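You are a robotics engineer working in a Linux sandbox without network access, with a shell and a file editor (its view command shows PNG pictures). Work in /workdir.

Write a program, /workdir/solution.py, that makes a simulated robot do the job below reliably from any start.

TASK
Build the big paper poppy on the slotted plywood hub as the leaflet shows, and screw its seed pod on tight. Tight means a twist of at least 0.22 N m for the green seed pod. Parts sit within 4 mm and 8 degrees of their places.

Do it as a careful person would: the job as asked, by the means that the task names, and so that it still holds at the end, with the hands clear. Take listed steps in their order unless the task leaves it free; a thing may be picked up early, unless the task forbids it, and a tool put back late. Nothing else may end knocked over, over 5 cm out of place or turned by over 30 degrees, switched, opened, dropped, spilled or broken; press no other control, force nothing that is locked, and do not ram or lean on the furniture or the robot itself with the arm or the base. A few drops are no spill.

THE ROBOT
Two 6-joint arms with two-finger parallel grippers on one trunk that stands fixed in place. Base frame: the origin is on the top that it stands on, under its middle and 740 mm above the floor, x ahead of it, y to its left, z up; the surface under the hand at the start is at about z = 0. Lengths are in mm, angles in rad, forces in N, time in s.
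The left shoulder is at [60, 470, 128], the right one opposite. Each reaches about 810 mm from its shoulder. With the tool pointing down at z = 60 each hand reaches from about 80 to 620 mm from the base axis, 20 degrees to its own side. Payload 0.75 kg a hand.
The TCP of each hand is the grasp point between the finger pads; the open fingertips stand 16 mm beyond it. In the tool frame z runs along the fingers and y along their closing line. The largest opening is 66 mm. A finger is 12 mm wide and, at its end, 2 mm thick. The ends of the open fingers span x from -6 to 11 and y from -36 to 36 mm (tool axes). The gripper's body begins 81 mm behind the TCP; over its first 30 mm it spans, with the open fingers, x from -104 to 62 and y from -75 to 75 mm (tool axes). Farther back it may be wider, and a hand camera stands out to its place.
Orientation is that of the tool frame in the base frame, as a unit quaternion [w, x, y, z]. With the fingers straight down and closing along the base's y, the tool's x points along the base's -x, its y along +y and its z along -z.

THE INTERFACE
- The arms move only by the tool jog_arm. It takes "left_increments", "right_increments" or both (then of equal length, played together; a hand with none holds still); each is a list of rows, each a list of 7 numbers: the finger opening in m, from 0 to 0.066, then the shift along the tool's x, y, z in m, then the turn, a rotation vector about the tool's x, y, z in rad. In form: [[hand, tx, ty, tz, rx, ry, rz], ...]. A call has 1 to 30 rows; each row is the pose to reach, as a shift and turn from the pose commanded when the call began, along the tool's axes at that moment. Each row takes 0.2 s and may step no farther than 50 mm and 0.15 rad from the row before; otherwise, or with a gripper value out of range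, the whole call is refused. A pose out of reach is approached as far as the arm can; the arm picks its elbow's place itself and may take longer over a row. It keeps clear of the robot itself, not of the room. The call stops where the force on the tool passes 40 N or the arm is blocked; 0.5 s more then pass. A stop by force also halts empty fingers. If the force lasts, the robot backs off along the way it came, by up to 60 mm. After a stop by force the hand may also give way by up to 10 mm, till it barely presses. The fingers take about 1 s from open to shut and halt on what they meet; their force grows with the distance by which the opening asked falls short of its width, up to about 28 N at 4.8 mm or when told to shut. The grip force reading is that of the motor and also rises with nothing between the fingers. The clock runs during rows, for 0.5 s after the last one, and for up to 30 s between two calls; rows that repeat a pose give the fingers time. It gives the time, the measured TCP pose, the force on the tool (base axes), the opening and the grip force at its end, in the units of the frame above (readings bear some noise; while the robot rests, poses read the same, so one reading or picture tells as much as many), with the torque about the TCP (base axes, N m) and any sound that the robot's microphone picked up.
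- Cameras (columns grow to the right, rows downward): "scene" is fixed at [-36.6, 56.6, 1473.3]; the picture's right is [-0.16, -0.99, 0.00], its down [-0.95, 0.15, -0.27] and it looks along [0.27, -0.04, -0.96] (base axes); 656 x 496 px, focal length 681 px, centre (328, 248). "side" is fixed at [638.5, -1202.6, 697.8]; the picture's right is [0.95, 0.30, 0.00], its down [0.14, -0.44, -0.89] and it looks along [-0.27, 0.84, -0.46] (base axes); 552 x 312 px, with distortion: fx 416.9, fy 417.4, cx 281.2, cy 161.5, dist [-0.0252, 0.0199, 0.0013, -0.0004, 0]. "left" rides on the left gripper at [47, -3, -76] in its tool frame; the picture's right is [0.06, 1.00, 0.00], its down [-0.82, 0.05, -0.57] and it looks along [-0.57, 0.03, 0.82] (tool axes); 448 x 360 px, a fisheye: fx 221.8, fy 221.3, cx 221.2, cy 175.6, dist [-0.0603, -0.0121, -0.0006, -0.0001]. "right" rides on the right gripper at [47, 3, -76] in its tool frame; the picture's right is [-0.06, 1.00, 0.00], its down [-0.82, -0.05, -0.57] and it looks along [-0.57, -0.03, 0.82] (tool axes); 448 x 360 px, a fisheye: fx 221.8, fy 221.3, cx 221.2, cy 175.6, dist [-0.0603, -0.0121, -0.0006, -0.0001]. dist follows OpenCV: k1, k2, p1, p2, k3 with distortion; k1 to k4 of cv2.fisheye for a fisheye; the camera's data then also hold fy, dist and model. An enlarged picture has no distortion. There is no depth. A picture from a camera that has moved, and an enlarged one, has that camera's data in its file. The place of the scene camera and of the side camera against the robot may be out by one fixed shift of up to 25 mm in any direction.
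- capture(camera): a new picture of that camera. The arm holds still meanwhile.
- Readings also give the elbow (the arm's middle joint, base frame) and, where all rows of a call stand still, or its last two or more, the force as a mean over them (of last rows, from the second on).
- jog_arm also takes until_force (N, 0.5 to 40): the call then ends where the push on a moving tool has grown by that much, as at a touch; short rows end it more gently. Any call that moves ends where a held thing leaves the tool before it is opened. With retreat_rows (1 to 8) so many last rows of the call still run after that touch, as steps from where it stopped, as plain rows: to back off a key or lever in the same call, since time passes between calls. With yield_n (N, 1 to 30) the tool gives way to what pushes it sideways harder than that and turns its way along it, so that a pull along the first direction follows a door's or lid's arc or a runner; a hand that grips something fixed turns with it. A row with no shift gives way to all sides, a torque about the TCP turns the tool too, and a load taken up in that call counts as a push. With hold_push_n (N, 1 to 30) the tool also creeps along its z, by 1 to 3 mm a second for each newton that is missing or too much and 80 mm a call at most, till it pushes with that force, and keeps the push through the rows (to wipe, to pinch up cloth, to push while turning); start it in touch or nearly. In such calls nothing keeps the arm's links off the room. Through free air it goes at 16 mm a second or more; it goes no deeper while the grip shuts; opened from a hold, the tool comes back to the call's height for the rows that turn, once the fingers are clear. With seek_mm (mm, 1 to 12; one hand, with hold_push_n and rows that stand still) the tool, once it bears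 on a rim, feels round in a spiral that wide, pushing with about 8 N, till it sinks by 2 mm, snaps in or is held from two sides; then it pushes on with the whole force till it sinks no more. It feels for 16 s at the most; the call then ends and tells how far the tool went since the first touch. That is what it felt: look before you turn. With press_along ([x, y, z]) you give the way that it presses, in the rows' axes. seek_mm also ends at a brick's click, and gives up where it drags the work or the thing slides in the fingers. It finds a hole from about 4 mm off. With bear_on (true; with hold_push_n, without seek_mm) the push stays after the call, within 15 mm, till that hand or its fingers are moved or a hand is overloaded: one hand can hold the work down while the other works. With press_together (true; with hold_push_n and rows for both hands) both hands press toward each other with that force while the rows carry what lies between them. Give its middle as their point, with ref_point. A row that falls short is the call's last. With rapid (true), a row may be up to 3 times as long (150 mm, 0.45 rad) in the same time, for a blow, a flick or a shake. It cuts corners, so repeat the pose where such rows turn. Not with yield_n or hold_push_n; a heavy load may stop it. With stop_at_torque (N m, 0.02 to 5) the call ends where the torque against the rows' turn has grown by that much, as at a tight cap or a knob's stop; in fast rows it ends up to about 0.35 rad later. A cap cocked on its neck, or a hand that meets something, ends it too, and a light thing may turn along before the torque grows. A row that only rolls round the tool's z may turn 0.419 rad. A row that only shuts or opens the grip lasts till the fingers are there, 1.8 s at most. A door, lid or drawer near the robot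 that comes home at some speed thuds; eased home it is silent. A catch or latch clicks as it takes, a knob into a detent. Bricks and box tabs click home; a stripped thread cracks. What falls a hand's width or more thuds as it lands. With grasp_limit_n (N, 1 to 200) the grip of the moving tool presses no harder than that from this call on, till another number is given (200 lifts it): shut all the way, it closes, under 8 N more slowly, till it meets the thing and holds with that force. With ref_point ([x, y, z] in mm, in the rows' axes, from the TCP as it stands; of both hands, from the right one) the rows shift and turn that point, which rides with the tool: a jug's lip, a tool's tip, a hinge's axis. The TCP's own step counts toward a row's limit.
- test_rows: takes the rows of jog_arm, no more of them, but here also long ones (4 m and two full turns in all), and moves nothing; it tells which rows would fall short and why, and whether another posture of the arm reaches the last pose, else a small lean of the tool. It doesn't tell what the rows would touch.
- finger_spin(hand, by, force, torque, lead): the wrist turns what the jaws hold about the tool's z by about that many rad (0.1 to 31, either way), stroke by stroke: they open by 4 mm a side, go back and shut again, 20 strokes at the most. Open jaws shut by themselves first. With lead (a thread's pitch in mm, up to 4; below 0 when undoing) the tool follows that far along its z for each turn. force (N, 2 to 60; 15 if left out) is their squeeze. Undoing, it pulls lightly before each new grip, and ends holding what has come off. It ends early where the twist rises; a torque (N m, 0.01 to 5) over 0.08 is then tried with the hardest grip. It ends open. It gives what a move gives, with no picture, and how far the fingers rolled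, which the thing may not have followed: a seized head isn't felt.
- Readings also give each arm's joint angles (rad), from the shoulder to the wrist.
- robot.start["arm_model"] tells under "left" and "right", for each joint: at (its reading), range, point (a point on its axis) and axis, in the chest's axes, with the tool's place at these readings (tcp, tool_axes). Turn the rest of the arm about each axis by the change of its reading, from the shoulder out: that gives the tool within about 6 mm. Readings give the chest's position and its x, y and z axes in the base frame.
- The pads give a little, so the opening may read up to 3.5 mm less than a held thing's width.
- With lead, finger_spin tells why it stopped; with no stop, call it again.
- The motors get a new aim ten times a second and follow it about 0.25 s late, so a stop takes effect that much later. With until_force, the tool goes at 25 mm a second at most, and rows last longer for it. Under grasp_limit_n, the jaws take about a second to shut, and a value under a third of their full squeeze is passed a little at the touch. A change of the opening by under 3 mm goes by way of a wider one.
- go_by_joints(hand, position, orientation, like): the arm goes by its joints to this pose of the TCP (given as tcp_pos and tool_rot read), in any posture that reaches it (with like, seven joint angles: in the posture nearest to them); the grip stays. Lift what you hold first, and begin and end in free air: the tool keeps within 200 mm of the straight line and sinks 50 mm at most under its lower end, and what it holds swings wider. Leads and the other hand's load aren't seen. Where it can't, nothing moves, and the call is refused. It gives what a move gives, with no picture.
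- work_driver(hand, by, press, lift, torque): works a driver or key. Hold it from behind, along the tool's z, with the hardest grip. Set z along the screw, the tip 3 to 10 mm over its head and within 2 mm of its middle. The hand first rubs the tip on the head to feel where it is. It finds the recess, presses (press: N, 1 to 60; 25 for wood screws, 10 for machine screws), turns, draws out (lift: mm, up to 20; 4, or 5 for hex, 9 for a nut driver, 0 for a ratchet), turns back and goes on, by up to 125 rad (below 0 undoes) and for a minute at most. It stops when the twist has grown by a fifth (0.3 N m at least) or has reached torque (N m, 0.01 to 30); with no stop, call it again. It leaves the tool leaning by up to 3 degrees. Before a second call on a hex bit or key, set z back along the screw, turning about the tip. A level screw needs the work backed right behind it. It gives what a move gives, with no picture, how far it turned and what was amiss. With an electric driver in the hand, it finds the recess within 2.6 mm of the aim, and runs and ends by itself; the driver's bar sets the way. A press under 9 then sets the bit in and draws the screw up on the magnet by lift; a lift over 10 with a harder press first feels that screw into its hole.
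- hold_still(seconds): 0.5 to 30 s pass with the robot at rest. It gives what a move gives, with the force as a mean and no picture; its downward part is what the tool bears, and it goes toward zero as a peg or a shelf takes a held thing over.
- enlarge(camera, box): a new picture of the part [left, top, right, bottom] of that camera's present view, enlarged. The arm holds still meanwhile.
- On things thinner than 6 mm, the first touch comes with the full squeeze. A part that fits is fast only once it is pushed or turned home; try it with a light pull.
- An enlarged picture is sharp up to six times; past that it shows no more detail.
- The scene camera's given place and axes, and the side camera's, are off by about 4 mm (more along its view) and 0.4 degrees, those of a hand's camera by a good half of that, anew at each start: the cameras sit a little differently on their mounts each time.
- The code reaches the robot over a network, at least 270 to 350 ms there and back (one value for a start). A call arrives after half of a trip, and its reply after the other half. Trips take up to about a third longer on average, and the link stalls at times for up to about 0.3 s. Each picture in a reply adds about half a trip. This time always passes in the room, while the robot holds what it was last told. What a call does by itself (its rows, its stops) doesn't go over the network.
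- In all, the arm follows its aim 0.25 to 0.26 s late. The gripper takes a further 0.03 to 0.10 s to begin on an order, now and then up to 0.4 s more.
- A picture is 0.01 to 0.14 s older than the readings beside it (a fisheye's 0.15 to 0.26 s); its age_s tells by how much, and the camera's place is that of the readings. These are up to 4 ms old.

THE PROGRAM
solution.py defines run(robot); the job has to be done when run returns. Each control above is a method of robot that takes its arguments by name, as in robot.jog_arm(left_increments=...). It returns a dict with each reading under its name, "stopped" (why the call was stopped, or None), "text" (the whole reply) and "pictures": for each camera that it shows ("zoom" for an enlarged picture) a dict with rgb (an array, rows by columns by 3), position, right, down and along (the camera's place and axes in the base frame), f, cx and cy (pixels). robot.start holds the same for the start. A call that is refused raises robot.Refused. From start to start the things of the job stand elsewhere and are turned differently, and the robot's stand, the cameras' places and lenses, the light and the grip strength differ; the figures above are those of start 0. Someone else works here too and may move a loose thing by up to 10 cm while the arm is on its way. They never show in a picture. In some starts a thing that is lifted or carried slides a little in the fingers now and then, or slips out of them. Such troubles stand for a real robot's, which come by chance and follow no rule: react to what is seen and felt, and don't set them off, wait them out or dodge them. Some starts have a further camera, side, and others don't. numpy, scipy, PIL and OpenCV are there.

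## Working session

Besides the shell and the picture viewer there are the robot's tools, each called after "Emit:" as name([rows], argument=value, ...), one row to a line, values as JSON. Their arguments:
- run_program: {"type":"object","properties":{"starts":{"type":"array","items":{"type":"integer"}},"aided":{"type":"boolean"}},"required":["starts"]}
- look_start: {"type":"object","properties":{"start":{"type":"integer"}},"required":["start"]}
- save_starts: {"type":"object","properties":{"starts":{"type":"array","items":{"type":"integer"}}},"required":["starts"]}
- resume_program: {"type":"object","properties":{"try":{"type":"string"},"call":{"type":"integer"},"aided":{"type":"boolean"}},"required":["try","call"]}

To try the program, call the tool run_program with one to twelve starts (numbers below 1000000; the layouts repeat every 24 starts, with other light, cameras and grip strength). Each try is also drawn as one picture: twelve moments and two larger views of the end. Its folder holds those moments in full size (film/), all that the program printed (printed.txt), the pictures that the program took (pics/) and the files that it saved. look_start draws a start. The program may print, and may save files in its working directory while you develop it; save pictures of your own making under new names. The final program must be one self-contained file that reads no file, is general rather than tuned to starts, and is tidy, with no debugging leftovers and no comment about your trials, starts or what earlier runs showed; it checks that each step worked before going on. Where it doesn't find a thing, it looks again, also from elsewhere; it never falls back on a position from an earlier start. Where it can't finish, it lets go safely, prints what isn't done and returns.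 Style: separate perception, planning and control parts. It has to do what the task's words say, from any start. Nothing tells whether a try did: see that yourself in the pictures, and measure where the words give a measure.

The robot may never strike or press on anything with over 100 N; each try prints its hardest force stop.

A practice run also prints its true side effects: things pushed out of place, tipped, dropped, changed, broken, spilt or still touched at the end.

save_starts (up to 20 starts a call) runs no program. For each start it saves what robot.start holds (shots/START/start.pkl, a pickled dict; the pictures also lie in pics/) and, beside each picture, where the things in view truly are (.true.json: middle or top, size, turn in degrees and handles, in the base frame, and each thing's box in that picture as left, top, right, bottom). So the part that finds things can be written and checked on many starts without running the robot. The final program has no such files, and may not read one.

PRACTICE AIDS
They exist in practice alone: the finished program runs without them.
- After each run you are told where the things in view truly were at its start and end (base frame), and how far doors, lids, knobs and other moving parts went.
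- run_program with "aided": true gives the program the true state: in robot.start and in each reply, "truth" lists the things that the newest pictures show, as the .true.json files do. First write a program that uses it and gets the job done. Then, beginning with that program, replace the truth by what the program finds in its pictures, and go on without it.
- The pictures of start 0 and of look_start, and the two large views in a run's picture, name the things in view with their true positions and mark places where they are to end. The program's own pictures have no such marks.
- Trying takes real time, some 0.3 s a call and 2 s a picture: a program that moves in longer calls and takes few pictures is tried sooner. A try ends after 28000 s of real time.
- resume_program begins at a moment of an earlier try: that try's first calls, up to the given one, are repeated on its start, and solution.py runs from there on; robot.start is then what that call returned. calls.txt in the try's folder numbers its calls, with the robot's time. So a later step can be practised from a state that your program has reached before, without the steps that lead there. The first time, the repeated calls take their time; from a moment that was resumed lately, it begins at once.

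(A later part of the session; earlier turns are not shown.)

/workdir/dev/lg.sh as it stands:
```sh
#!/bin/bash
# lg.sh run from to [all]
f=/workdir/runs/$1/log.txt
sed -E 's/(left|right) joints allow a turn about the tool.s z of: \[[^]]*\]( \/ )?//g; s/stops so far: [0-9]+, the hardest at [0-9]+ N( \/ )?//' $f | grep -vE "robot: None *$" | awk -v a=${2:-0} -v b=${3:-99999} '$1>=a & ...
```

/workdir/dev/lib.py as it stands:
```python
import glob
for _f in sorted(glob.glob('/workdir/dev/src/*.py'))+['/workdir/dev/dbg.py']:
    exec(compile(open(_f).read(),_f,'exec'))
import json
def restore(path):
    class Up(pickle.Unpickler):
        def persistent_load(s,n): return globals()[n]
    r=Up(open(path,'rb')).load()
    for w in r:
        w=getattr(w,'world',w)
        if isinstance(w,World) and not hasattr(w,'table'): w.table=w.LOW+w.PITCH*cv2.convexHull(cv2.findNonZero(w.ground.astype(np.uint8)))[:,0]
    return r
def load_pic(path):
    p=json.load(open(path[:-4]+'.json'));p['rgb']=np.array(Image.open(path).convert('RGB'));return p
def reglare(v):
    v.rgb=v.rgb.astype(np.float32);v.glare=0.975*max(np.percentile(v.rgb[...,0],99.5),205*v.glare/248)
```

View /workdir/v/a.png

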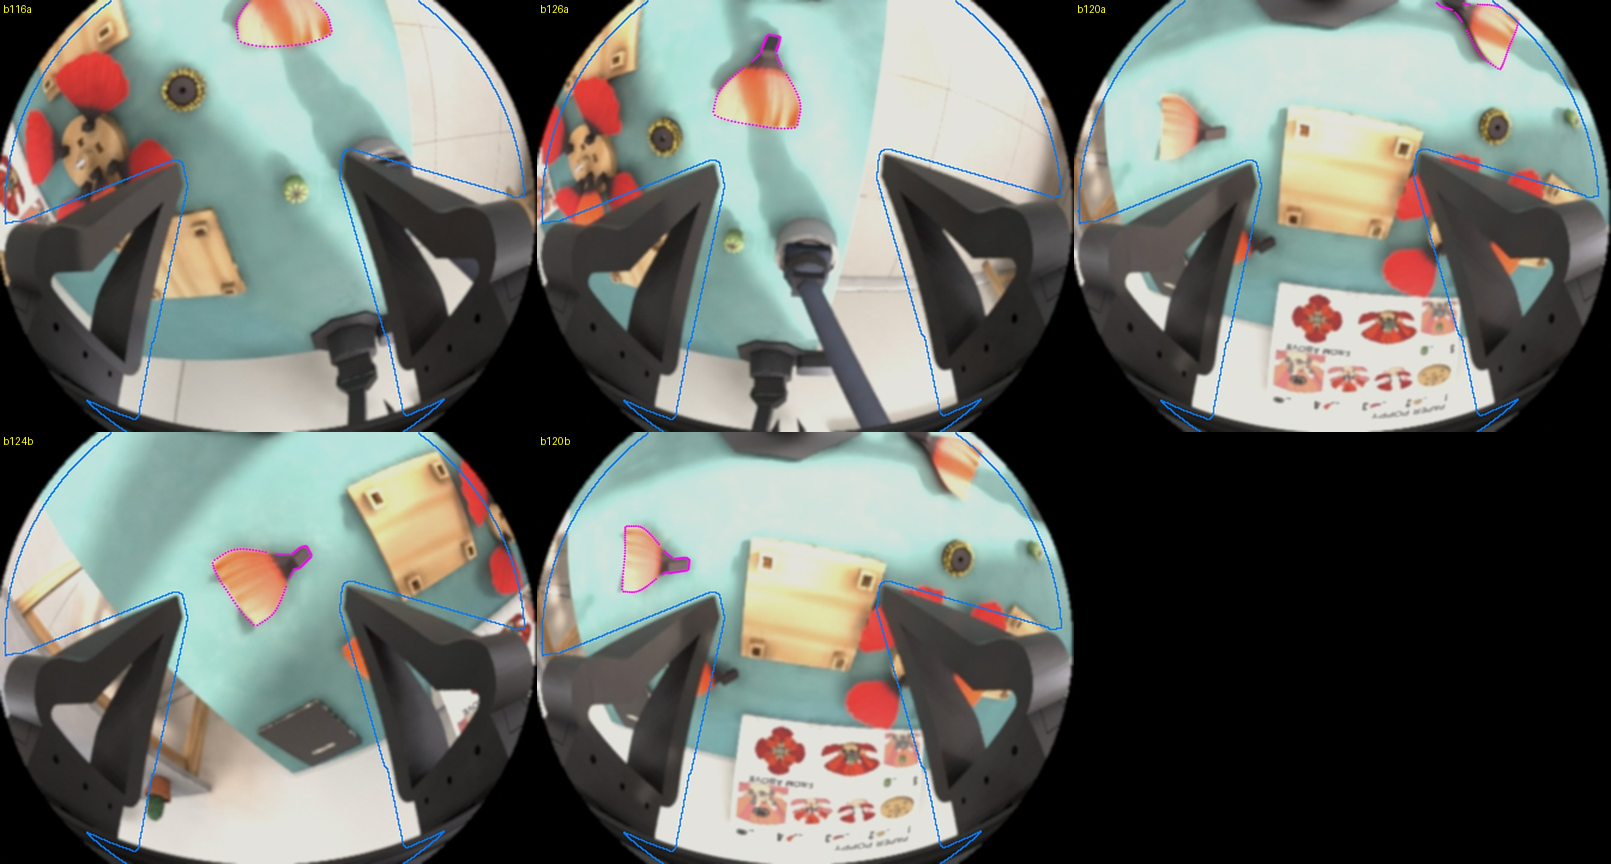

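```bash
cd /workdir/dev; ./lg.sh 050_start220 745 800 | cut -c1-180; echo ---210; ./lg.sh 050_start210 470 500 | cut -c1-180; echo ---230; ./lg.sh 050_start230 400 430 | cut -c1-180; echo ---210 twist; grep -E "roll 0.16|pod height|roll 2.75|gap" ../runs/050_start210/log.txt | tail -78 | sed -E 's/\(0.03,\) \{\} stopped False//; s/\{.stop_at_torque.: 0.16\}//; s/ tilt 0.0//g' | cut -c1-110 | head -64
```

```text
 750 SURVEY 13 missing [] hub [314.7 -9.8 0.2 | yaw -15.8 tilt 0.0] p[ 216 -220    0] r[512  70   0]
 750 PLAN fit left ring [512.3 70.1 0.0 | yaw 0.0 tilt 0.0]->ring [314.7 -9.8 38.2 | yaw -105.8 tilt 0.0] cost 0.4 lean 10
 758   inspected [508.7 64.6 2.5 | yaw -0.0 tilt 0.0] T[511.0 69.0 0.0 | yaw -162.0 tilt 0.0]
 758 PLAN fit left ring [508.7 64.6 2.5 | yaw -0.0 tilt 0.0]->ring [314.7 -9.8 38.2 | yaw -105.8 tilt 0.0] cost 0.4 lean 10
 770   close_in [2.0, -0.2, -1.8] [-1.4, 1.3, -3.3] [1.8, -2.1, 2.7] [-0.9, 0.3, -1.2]
 772   sink [509.   65.1  25.5] [ 0.3 -0.5  1.6]
 773   gap 0.10 23.00
 773 PRINT Setback: the fingers missed the stamen ring.
 776 STEP call 428 fitted ['0', '1', '2', '3', '4', '5', '6', '7']
 785 SURVEY 14 missing [] hub [314.7 -9.8 0.2 | yaw -15.8 tilt 0.0] p[ 216 -220    0] r[570 102   0]
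 785 PLAN fit left ring [570.4 102.2 0.0 | yaw 0.0 tilt 0.0]->ring [314.7 -9.8 38.2 | yaw -45.8 tilt 0.0] cost 1.1 lean 20
 792   inspected [568.0 97.1 3.9 | yaw 0.0 tilt 0.0] T[569.0 103.0 0.0 | yaw -166.0 tilt 0.0]
 792 PLAN fit left ring [568.0 97.1 3.9 | yaw 0.0 tilt 0.0]->ring [314.7 -9.8 38.2 | yaw -45.8 tilt 0.0] cost 1.1 lean 20
---210
 483   close_in [1.6, -0.4, 0.5] [-0.1, -0.6, -0.4]
 485   sink [113.  261.8  40. ] [-0.9 -0.8  2.9]
 486   gap 15.00 24.20
 490 PRINT Setback: something has slipped in the left hand.
 493 STEP call 243 fitted ['0', '2', '4']
 499 SURVEY 9 missing [] hub [234.9 -66.9 1.4 | yaw 53.1 tilt 0.0] s[ 524 -603    4] s[ 37 204   4] s[ 224 -520    4]
 499 PLAN shift left large [111.4 238.5 2.2 | yaw 96.0 tilt 22.0]->None [167.1 208.1 2.2 | yaw 80.0 tilt 22.0] cost 0.9 lean 28
---230
 400 SURVEY 7 missing [] hub [255.3 -26.7 0.8 | yaw -31.2 tilt 0.0] l[356 367   2] s[ 409 -320    4] s[ 458 -117    4]
 400 PLAN fit left large [355.7 366.6 2.2 | yaw -3.0 tilt 22.0]->2 [282.3 17.8 4.8 | yaw 58.8 tilt 0.0] cost 0.7 lean 12
 406   inspected [352.3 359.7 0.3 | yaw -2.3 tilt 21.9] T[348.7 358.0 1.2 | yaw -1.0 tilt 22.0]
 406 PLAN fit left large [352.3 359.7 0.3 | yaw -2.3 tilt 21.9]->2 [282.3 17.8 4.8 | yaw 58.8 tilt 0.0] cost 0.7 lean 12
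 414   close_in [-1.6, -1.2, -1.2] [-0.8, -0.0, -1.2]
 416   sink [366.9 358.8  36. ] [-0.4  0.1  1.1]
 418   gap 14.60 24.90
 420 PRINT Setback: something has slipped in the left hand.
 423 STEP call 231 fitted ['0', '4', '6']
 428 SURVEY 8 missing [] hub [255.3 -26.7 0.8 | yaw -31.2 tilt 0.0] s[ 409 -320    4] s[ 458 -117    4] s[  12 -223    4]
 428 PLAN fit left large [345.7 368.6 2.2 | yaw -3.0 tilt 22.0]->2 [282.3 17.8 4.8 | yaw 58.8 tilt 0.0] cost 1.0 lean 4
---210 twist
1006   roll 2.75 (0.4, 1.25)  stopped False j6 -0.02 Mz 0.05 [ 2.1  3.3 12.4] z 80.63
1008   roll 2.75 (0.4, 1.25)  stopped False j6 2.73 Mz 0.11 [ 0.   0.7 14.2] z 79.50
1016   pod height 3.94 [232.1 -69.7 -1.5 | yaw 54.3] T[234.0 -69.0 54.0 | yaw 61.0]
1020   gap 32.30 23.90
1024   roll 2.75 (0.4, 1.25)  stopped False j6 -0.02 Mz 0.06 [ 1.8  2.8 13.7] z 79.42
1026   roll 2.75 (0.4, 1.25)  stopped False j6 2.73 Mz 0.07 [-0.3  0.8 13.1] z 78.04
1034   pod height 2.91 [230.7 -72.6 -1.2 | yaw 54.6] T[233.0 -72.0 53.0 | yaw 107.0]
1044   gap 32.20 23.40
1048   roll 2.75 (0.4, 1.25)  stopped False j6 -0.01 Mz 0.04 [ 0.1  1.1 15.7] z 79.84
1050   roll 2.75 (0.4, 1.25)  stopped False j6 2.74 Mz 0.11 [-1.   0.8 14.3] z 79.25
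1057   pod height 1.92 [231.0 -73.2 -1.3 | yaw 54.6] T[233.0 -72.0 52.0 | yaw 153.0]
1062   gap 32.70 23.60
1070   roll 2.75 (0.1, 1.25)  stopped False j6 -0.01 Mz 0.03 [-0.3  0.5 16.8] z 77.37
1076   roll 2.75 (0.1, 1.25)  stopped False j6 2.74 Mz 0.00 [-0.2  0.6 13.7] z 76.49
1084   pod height 0.69 [230.7 -73.4 -1.5 | yaw 54.5] T[233.0 -73.0 51.0 | yaw -162.0]
1092   gap 32.70 23.80
1101   roll 2.75 (0.1, 1.25)  stopped False j6 -0.00 Mz 0.05 [ 0.4  1.6 15.5] z 77.12
1107   roll 2.75 (0.1, 1.25)  stopped True j6 2.16 Mz -0.11 [0.8 3.1 1.7] z 76.18
1114   pod height -0.11 [230.1 -74.2 -1.6 | yaw 55.0] T[232.0 -74.0 50.0 | yaw -82.0]
1123   gap 32.50 24.10
1126   roll 2.75 (0.1, 1.25)  stopped True j6 -2.60 Mz -0.09 [-0.7 -1.4 -0.3] z 74.03
1131   roll 0.16  j6 -2.46 Mz 0.35 [ 0.9  0.6 13.1] z 72.19
1134   roll 0.16  j6 -2.31 Mz 0.32 [ 2.   3.4 12.2] z 66.28
1139   pod height -0.03 [229.2 -75.1 -1.2 | yaw 57.5] T[231.0 -74.0 50.0 | yaw -83.0]
1144   gap 32.70 23.70
1147   roll 2.75 (0.1, 1.25)  stopped True j6 -2.60 Mz -0.07 [ 0.1 -2.1 -0.2] z 73.51
1151   roll 0.16  j6 -2.46 Mz 0.36 [ 0.7  0.8 11.6] z 71.12
1155   roll 0.16  j6 -2.32 Mz 0.37 [ 1.9  2.6 14.1] z 65.96
1160   pod height 0.18 [227.2 -78.5 -1.3 | yaw 58.1] T[229.0 -78.0 50.0 | yaw -83.0]
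1164   gap 32.70 24.20
1167   roll 2.75 (0.1, 1.25)  stopped True j6 -2.57 Mz -0.06 [-0.2 -1.2  0. ] z 74.49
1172   roll 0.16  j6 -2.42 Mz 0.27 [ 1.4  3.2 14.7] z 72.04
1176   roll 0.16  j6 -2.28 Mz 0.21 [ 0.6  1.7 12.1] z 67.03
1179   roll 0.16  j6 -2.13 Mz 0.28 [ 0.8  2.  14.8] z 64.75
1184   pod height 0.26 [225.0 -74.8 -1.5 | yaw 59.7] T[227.0 -74.0 50.0 | yaw -85.0]
1189   gap 32.80 23.50
1191   roll 2.75 (0.1, 1.25)  stopped True j6 -2.73 Mz -0.07 [-0.1 -0.6  0.3] z 76.22
1196   roll 0.16  j6 -2.59 Mz 0.28 [ 0.9  1.3 13.8] z 74.04
1200   roll 0.16  j6 -2.44 Mz 0.26 [ 1.6  3.9 13.7] z 71.54
1203   roll 0.16  j6 -2.29 Mz 0.20 [ 1.9  0.9 12.5] z 65.42
1208   pod height 0.22 [223.3 -75.3 -1.5 | yaw 64.0] T[225.0 -74.0 50.0 | yaw -82.0]
1213   gap 32.70 23.80
1216   roll 2.75 (0.1, 1.25)  stopped True j6 -2.58 Mz -0.04 [ 0.2 -0.9  0.4] z 74.97
1221   roll 0.16  j6 -2.44 Mz 0.29 [ 0.4  2.1 13.9] z 72.63
1224   roll 0.16  j6 -2.29 Mz 0.21 [ 0.7  1.4 13.4] z 69.83
1228   roll 0.16  j6 -2.15 Mz 0.27 [ 1.4  0.8 13.4] z 64.80
1232   pod height 0.16 [221.4 -72.4 -1.3 | yaw 66.9] T[223.0 -71.0 50.0 | yaw -84.0]
1237   gap 32.70 23.80
1240   roll 2.75 (0.1, 1.25)  stopped True j6 -2.71 Mz -0.12 [-0.1 -0.2  2.4] z 74.94
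1244   roll 0.16  j6 -2.57 Mz 0.33 [ 1.5  2.3 12.8] z 72.73
1248   roll 0.16  j6 -2.41 Mz 0.26 [ 1.3  2.2 13.4] z 69.87
1252   roll 0.16  j6 -2.27 Mz 0.30 [ 0.7  2.8 11.8] z 64.75
1256   pod height 0.16 [219.7 -66.9 -1.3 | yaw 72.4] T[222.0 -66.0 50.0 | yaw -81.0]
1261   gap 32.60 24.70
1264   roll 2.75 (0.1, 1.25)  stopped True j6 -2.59 Mz -0.11 [0.  0.3 1.5] z 75.05
1268   roll 0.16  j6 -2.45 Mz 0.22 [ 1.8  0.6 13.4] z 73.01
1272   roll 0.16  j6 -2.30 Mz 0.23 [ 0.7  2.5 12.6] z 70.29
1276   roll 0.16  j6 -2.16 Mz 0.43 [ 1.1  1.3 12.6] z 65.60
1281   pod height 0.14 [220.0 -68.8 -1.3 | yaw 73.5] T[222.0 -68.0 50.0 | yaw -80.0]
1285   gap 32.50 24.10
1288   roll 2.75 (0.1, 1.25)  stopped True j6 -2.60 Mz -0.18 [1.2 3.2 1.4] z 75.20
1293   roll 0.16  j6 -2.45 Mz 0.25 [ 1.7  0.8 14.6] z 72.52
1296   roll 0.16  j6 -2.31 Mz 0.41 [ 0.6  1.5 11.5] z 66.24
1301   pod height 0.16 [219.9 -70.2 -1.3 | yaw 75.4] T[222.0 -69.0 50.0 | yaw -79.0]
```

Emit:
save_starts(starts=[300,301,302,303,304,305,306,307,308,309,310,311,312,313,314,315,316,317,318,319])

```text
shots/300: start.pkl, pics/000_scene.true.json, pics/000_right.true.json, pics/000_left.true.json, pics/000_side.true.json
shots/301: start.pkl, pics/000_scene.true.json, pics/000_right.true.json, pics/000_left.true.json, pics/000_side.true.json
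shots/302: start.pkl, pics/000_scene.true.json, pics/000_right.true.json, pics/000_left.true.json, pics/000_side.true.json
shots/303: start.pkl, pics/000_scene.true.json, pics/000_right.true.json, pics/000_left.true.json, pics/000_side.true.json
shots/304: start.pkl, pics/000_scene.true.json, pics/000_right.true.json, pics/000_left.true.json, pics/000_side.true.json
shots/305: start.pkl, pics/000_scene.true.json, pics/000_right.true.json, pics/000_left.true.json, pics/000_side.true.json
shots/306: start.pkl, pics/000_scene.true.json, pics/000_right.true.json, pics/000_left.true.json, pics/000_side.true.json
shots/307: start.pkl, pics/000_scene.true.json, pics/000_right.true.json, pics/000_left.true.json, pics/000_side.true.json
shots/308: start.pkl, pics/000_scene.true.json, pics/000_right.true.json, pics/000_left.true.json, pics/000_side.true.json
shots/309: start.pkl, pics/000_scene.true.json, pics/000_right.true.json, pics/000_left.true.json, pics/000_side.true.json
shots/310: start.pkl, pics/000_scene.true.json, pics/000_right.true.json, pics/000_left.true.json, pics/000_side.true.json
shots/311: start.pkl, pics/000_scene.true.json, pics/000_right.true.json, pics/000_left.true.json, pics/000_side.true.json
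shots/312: start.pkl, pics/000_scene.true.json, pics/000_right.true.json, pics/000_left.true.json, pics/000_side.true.json
shots/313: start.pkl, pics/000_scene.true.json, pics/000_right.true.json, pics/000_left.true.json, pics/000_side.true.json
shots/314: start.pkl, pics/000_scene.true.json, pics/000_right.true.json, pics/000_left.true.json, pics/000_side.true.json
shots/315: start.pkl, pics/000_scene.true.json, pics/000_right.true.json, pics/000_left.true.json, pics/000_side.true.json
shots/316: start.pkl, pics/000_scene.true.json, pics/000_right.true.json, pics/000_left.true.json, pics/000_side.true.json
shots/317: start.pkl, pics/000_scene.true.json, pics/000_right.true.json, pics/000_left.true.json, pics/000_side.true.json
shots/318: start.pkl, pics/000_scene.true.json, pics/000_right.true.json, pics/000_left.true.json, pics/000_side.true.json
shots/319: start.pkl, pics/000_scene.true.json, pics/000_right.true.json, pics/000_left.true.json, pics/000_side.true.json
```

```bash
cd /workdir/dev; ls; ls src; cat build.sh; cat t_first2.py; diff -r src src_old
```

```text
a_14.py
a_16.py
a_9.py
a_l.py
a_l2.py
a_m.py
a_map.py
a_map2.py
a_map3.py
a_map4.py
a_map5.py
a_map6.py
a_map7.py
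a_mask.py
a_near.py
a_near2.py
a_near3.py
a_p.py
a_p2.py
a_p3.py
a_p4.py
a_r.py
a_rt.py
a_st.py
a_wall.py
build.sh
col.py
col2.py
dbg.py
drops.py
drops2.py
e1.py
e10.py
e11.py
e12.py
e13.py
e2.py
e20.py
e21.py
e3.py
e4.py
e5.py
e6.py
e7.py
e8.py
e9.py
ed.py
final_046.py
final_048.py
fit0.py
fit1.py
fit2.py
fit3.py
fit4.py
fit5.py
fit6.py
guard.pkl
guard2.pkl
hooks.py
lg.sh
lib.py
m.py
maprows.pkl
p1.py
p2.py
p3.py
p4.py
src
src_bak1
src_bak2
src_bak3
src_bak4
src_bak5
src_old
study.py
t1.py
t2.py
t8.py
t_161.py
t_anth.py
t_b.py
t_col.py
t_col2.py
t_first.py
t_first2.py
t_first2cmp.py
t_flip.py
t_loose.py
t_mount.py
t_moved.py
t_plan.py
t_pod.py
t_pod2.py
t_pod3.py
t_pod4.py
t_reg.py
t_regcmp.py
t_right.py
t_ring.py
t_ring2.py
t_roll.py
t_sq.py
t_star.py
t_sv.py
t_twist.py
t_w.py
truth.pkl
wrap.py
x_base.py
x_kin.py
xlib.py
10_base.py
20_vision.py
24_search.py
26_rig.py
28_world.py
29_sight.py
30_planning.py
40_control.py
50_job.py
#!/bin/bash
# build.sh [extra files...]  -> ../solution.py
cd /workdir/dev; cat src/*.py "$@" > ../solution.py; python3 -m py_compile ../solution.py && wc -l ../solution.py; date
import sys,glob
src,out=sys.argv[1:3]
exec(open('/workdir/dev/lib.py').read().replace('/dev/src/','/dev/%s/'%src))
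cv2.setNumThreads(1)
res={}
for f in sorted(glob.glob('../runs/04[57]_start*/state0002.pkl')+glob.glob('../runs/050_start*/state0002.pkl')):
    b,start=restore(f);w=World();p=start['pictures']['scene'];v=View(p,camera_pose(p),white_balance(p))
    for a in b.arms.values():
        for hull in arm_hulls(a.kin,a.angles): v.cover(hull)
    w.map_fixtures(v);w.review(v)
    res[f]=(w.missing(),[(q.kind,q.pose) for q in [w.hub]*(w.hub is not None)+w.loose]+[('board',x.pose) for x in w.boards])
pickle.dump(res,open(out,'wb'))
diff -r src/24_search.py src_old/24_search.py
4c4
< UNKNOWN, TABLE, PALE, CRIMSON, SCARLET, ORANGE, BLACK, LIME, BROWN, BURNT = range(10)
---
> UNKNOWN, TABLE, PALE, CRIMSON, SCARLET, ORANGE, BLACK, LIME, BROWN = range(9)
7,17c7,17
<     "large": (0, -1.5, -1.5, 1.0, 1.0, -0.3, 0, 0, 0, -1.5),
<     "small": (0, -1.5, -1.0, -0.3, 1.0, 1.0, 0, 0, 0, 0.3),
<     "black": (0, -1.5, -1.5, -0.2, -0.2, -0.5, 1.0, -1.0, 0, -2.5),
<     "wood": (0, -1.5, 1.0, 0, 0, 0, 0, 0, 0, 1.0),
<     "slot": (0, -3.0, -4.0, 0, 0, 0, 4.0, 0, 4.0, -4.0),
<     "anthers": (0, -1.0, 0, -1.0, -1.0, -0.5, 0.2, 0.5, 1.0, 0),
<     "green": (0, -0.7, -0.3, -1.0, -1.0, -1.0, -0.3, 1.0, 0, -0.3),
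<     "card": (0, -1.5, 0, 0, 0, 0, 0, 0, 0, 0),
<     "table": (0, 1.0, -0.5, 0, 0, 0, 0, 0, 0, -0.5),
<     "clear": (0, 1.0, 0.6, 0, 0, 0, -0.7, 0, 0, 0.6),
<     "halo": (0, 0.3, 0, -0.2, -0.2, -0.2, -0.2, -0.2, 0, -0.2)}.items()}
---
>     "large": (0, -1.5, -1.5, 1.0, 1.0, -0.3, 0, 0, 0),
>     "small": (0, -1.5, -1.0, -0.3, 1.0, 1.0, 0, 0, 0),
>     "black": (0, -1.5, -1.5, -0.2, -0.2, -0.5, 1.0, -1.0, 0),
>     "wood": (0, -1.5, 1.0, 0, 0, 0, 0, 0, 0),
>     "slot": (0, -3.0, -4.0, 0, 0, 0, 4.0, 0, 4.0),
>     "anthers": (0, -1.0, 0, -1.0, -1.0, -0.5, 0.2, 0.5, 1.0),
>     "green": (0, -0.7, -0.3, -1.0, -1.0, -1.0, -0.3, 1.0, 0),
>     "card": (0, -1.5, 0, 0, 0, 0, 0, 0, 0),
>     "table": (0, 1.0, -0.5, 0, 0, 0, 0, 0, 0),
>     "clear": (0, 1.0, 0.6, 0, 0, 0, -0.7, 0, 0),
>     "halo": (0, 0.3, 0, -0.2, -0.2, -0.2, -0.2, -0.2, 0)}.items()}
20,21c20
< PLAIN_COLOURS = np.float32([TABLE_COLOUR] * 3 + [(200, 40, 30)] * 3 + [(40, 40, 40), (150, 200, 90)]
<                            + [TABLE_COLOUR] * 2)
---
> PLAIN_COLOURS = np.float32([TABLE_COLOUR] * 3 + [(200, 40, 30)] * 3 + [(40, 40, 40), (150, 200, 90), TABLE_COLOUR])
40,43c39
<     """The material at each pixel; warm patches up to spot pixels wide that are darker than all round are brown.
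< 
<     Wood and orange paper look alike where strong light has burnt them out.
<     """
---
>     """The material at each pixel; warm patches up to spot pixels wide that are darker than all round are brown."""
53d48
<     lit_black = (hue < 22) & (saturation < 0.3) & (value < 0.6)
60,61c55
<              (BLACK, lit_black | (value < np.where(saturation < 0.2, 0.5, 0.41))),
<              (BURNT, (hue < 75) & (saturation > 0.1) & (exposure > 0.96)))
---
>              (BLACK, value < np.where(saturation < 0.2, 0.5, 0.41)))
diff -r src/28_world.py src_old/28_world.py
71c71
<             chart = chart.without(region & np.isin(chart.material, (PALE, BROWN, BURNT)))
---
>             chart = chart.without(region & np.isin(chart.material, (PALE, BROWN)))
```

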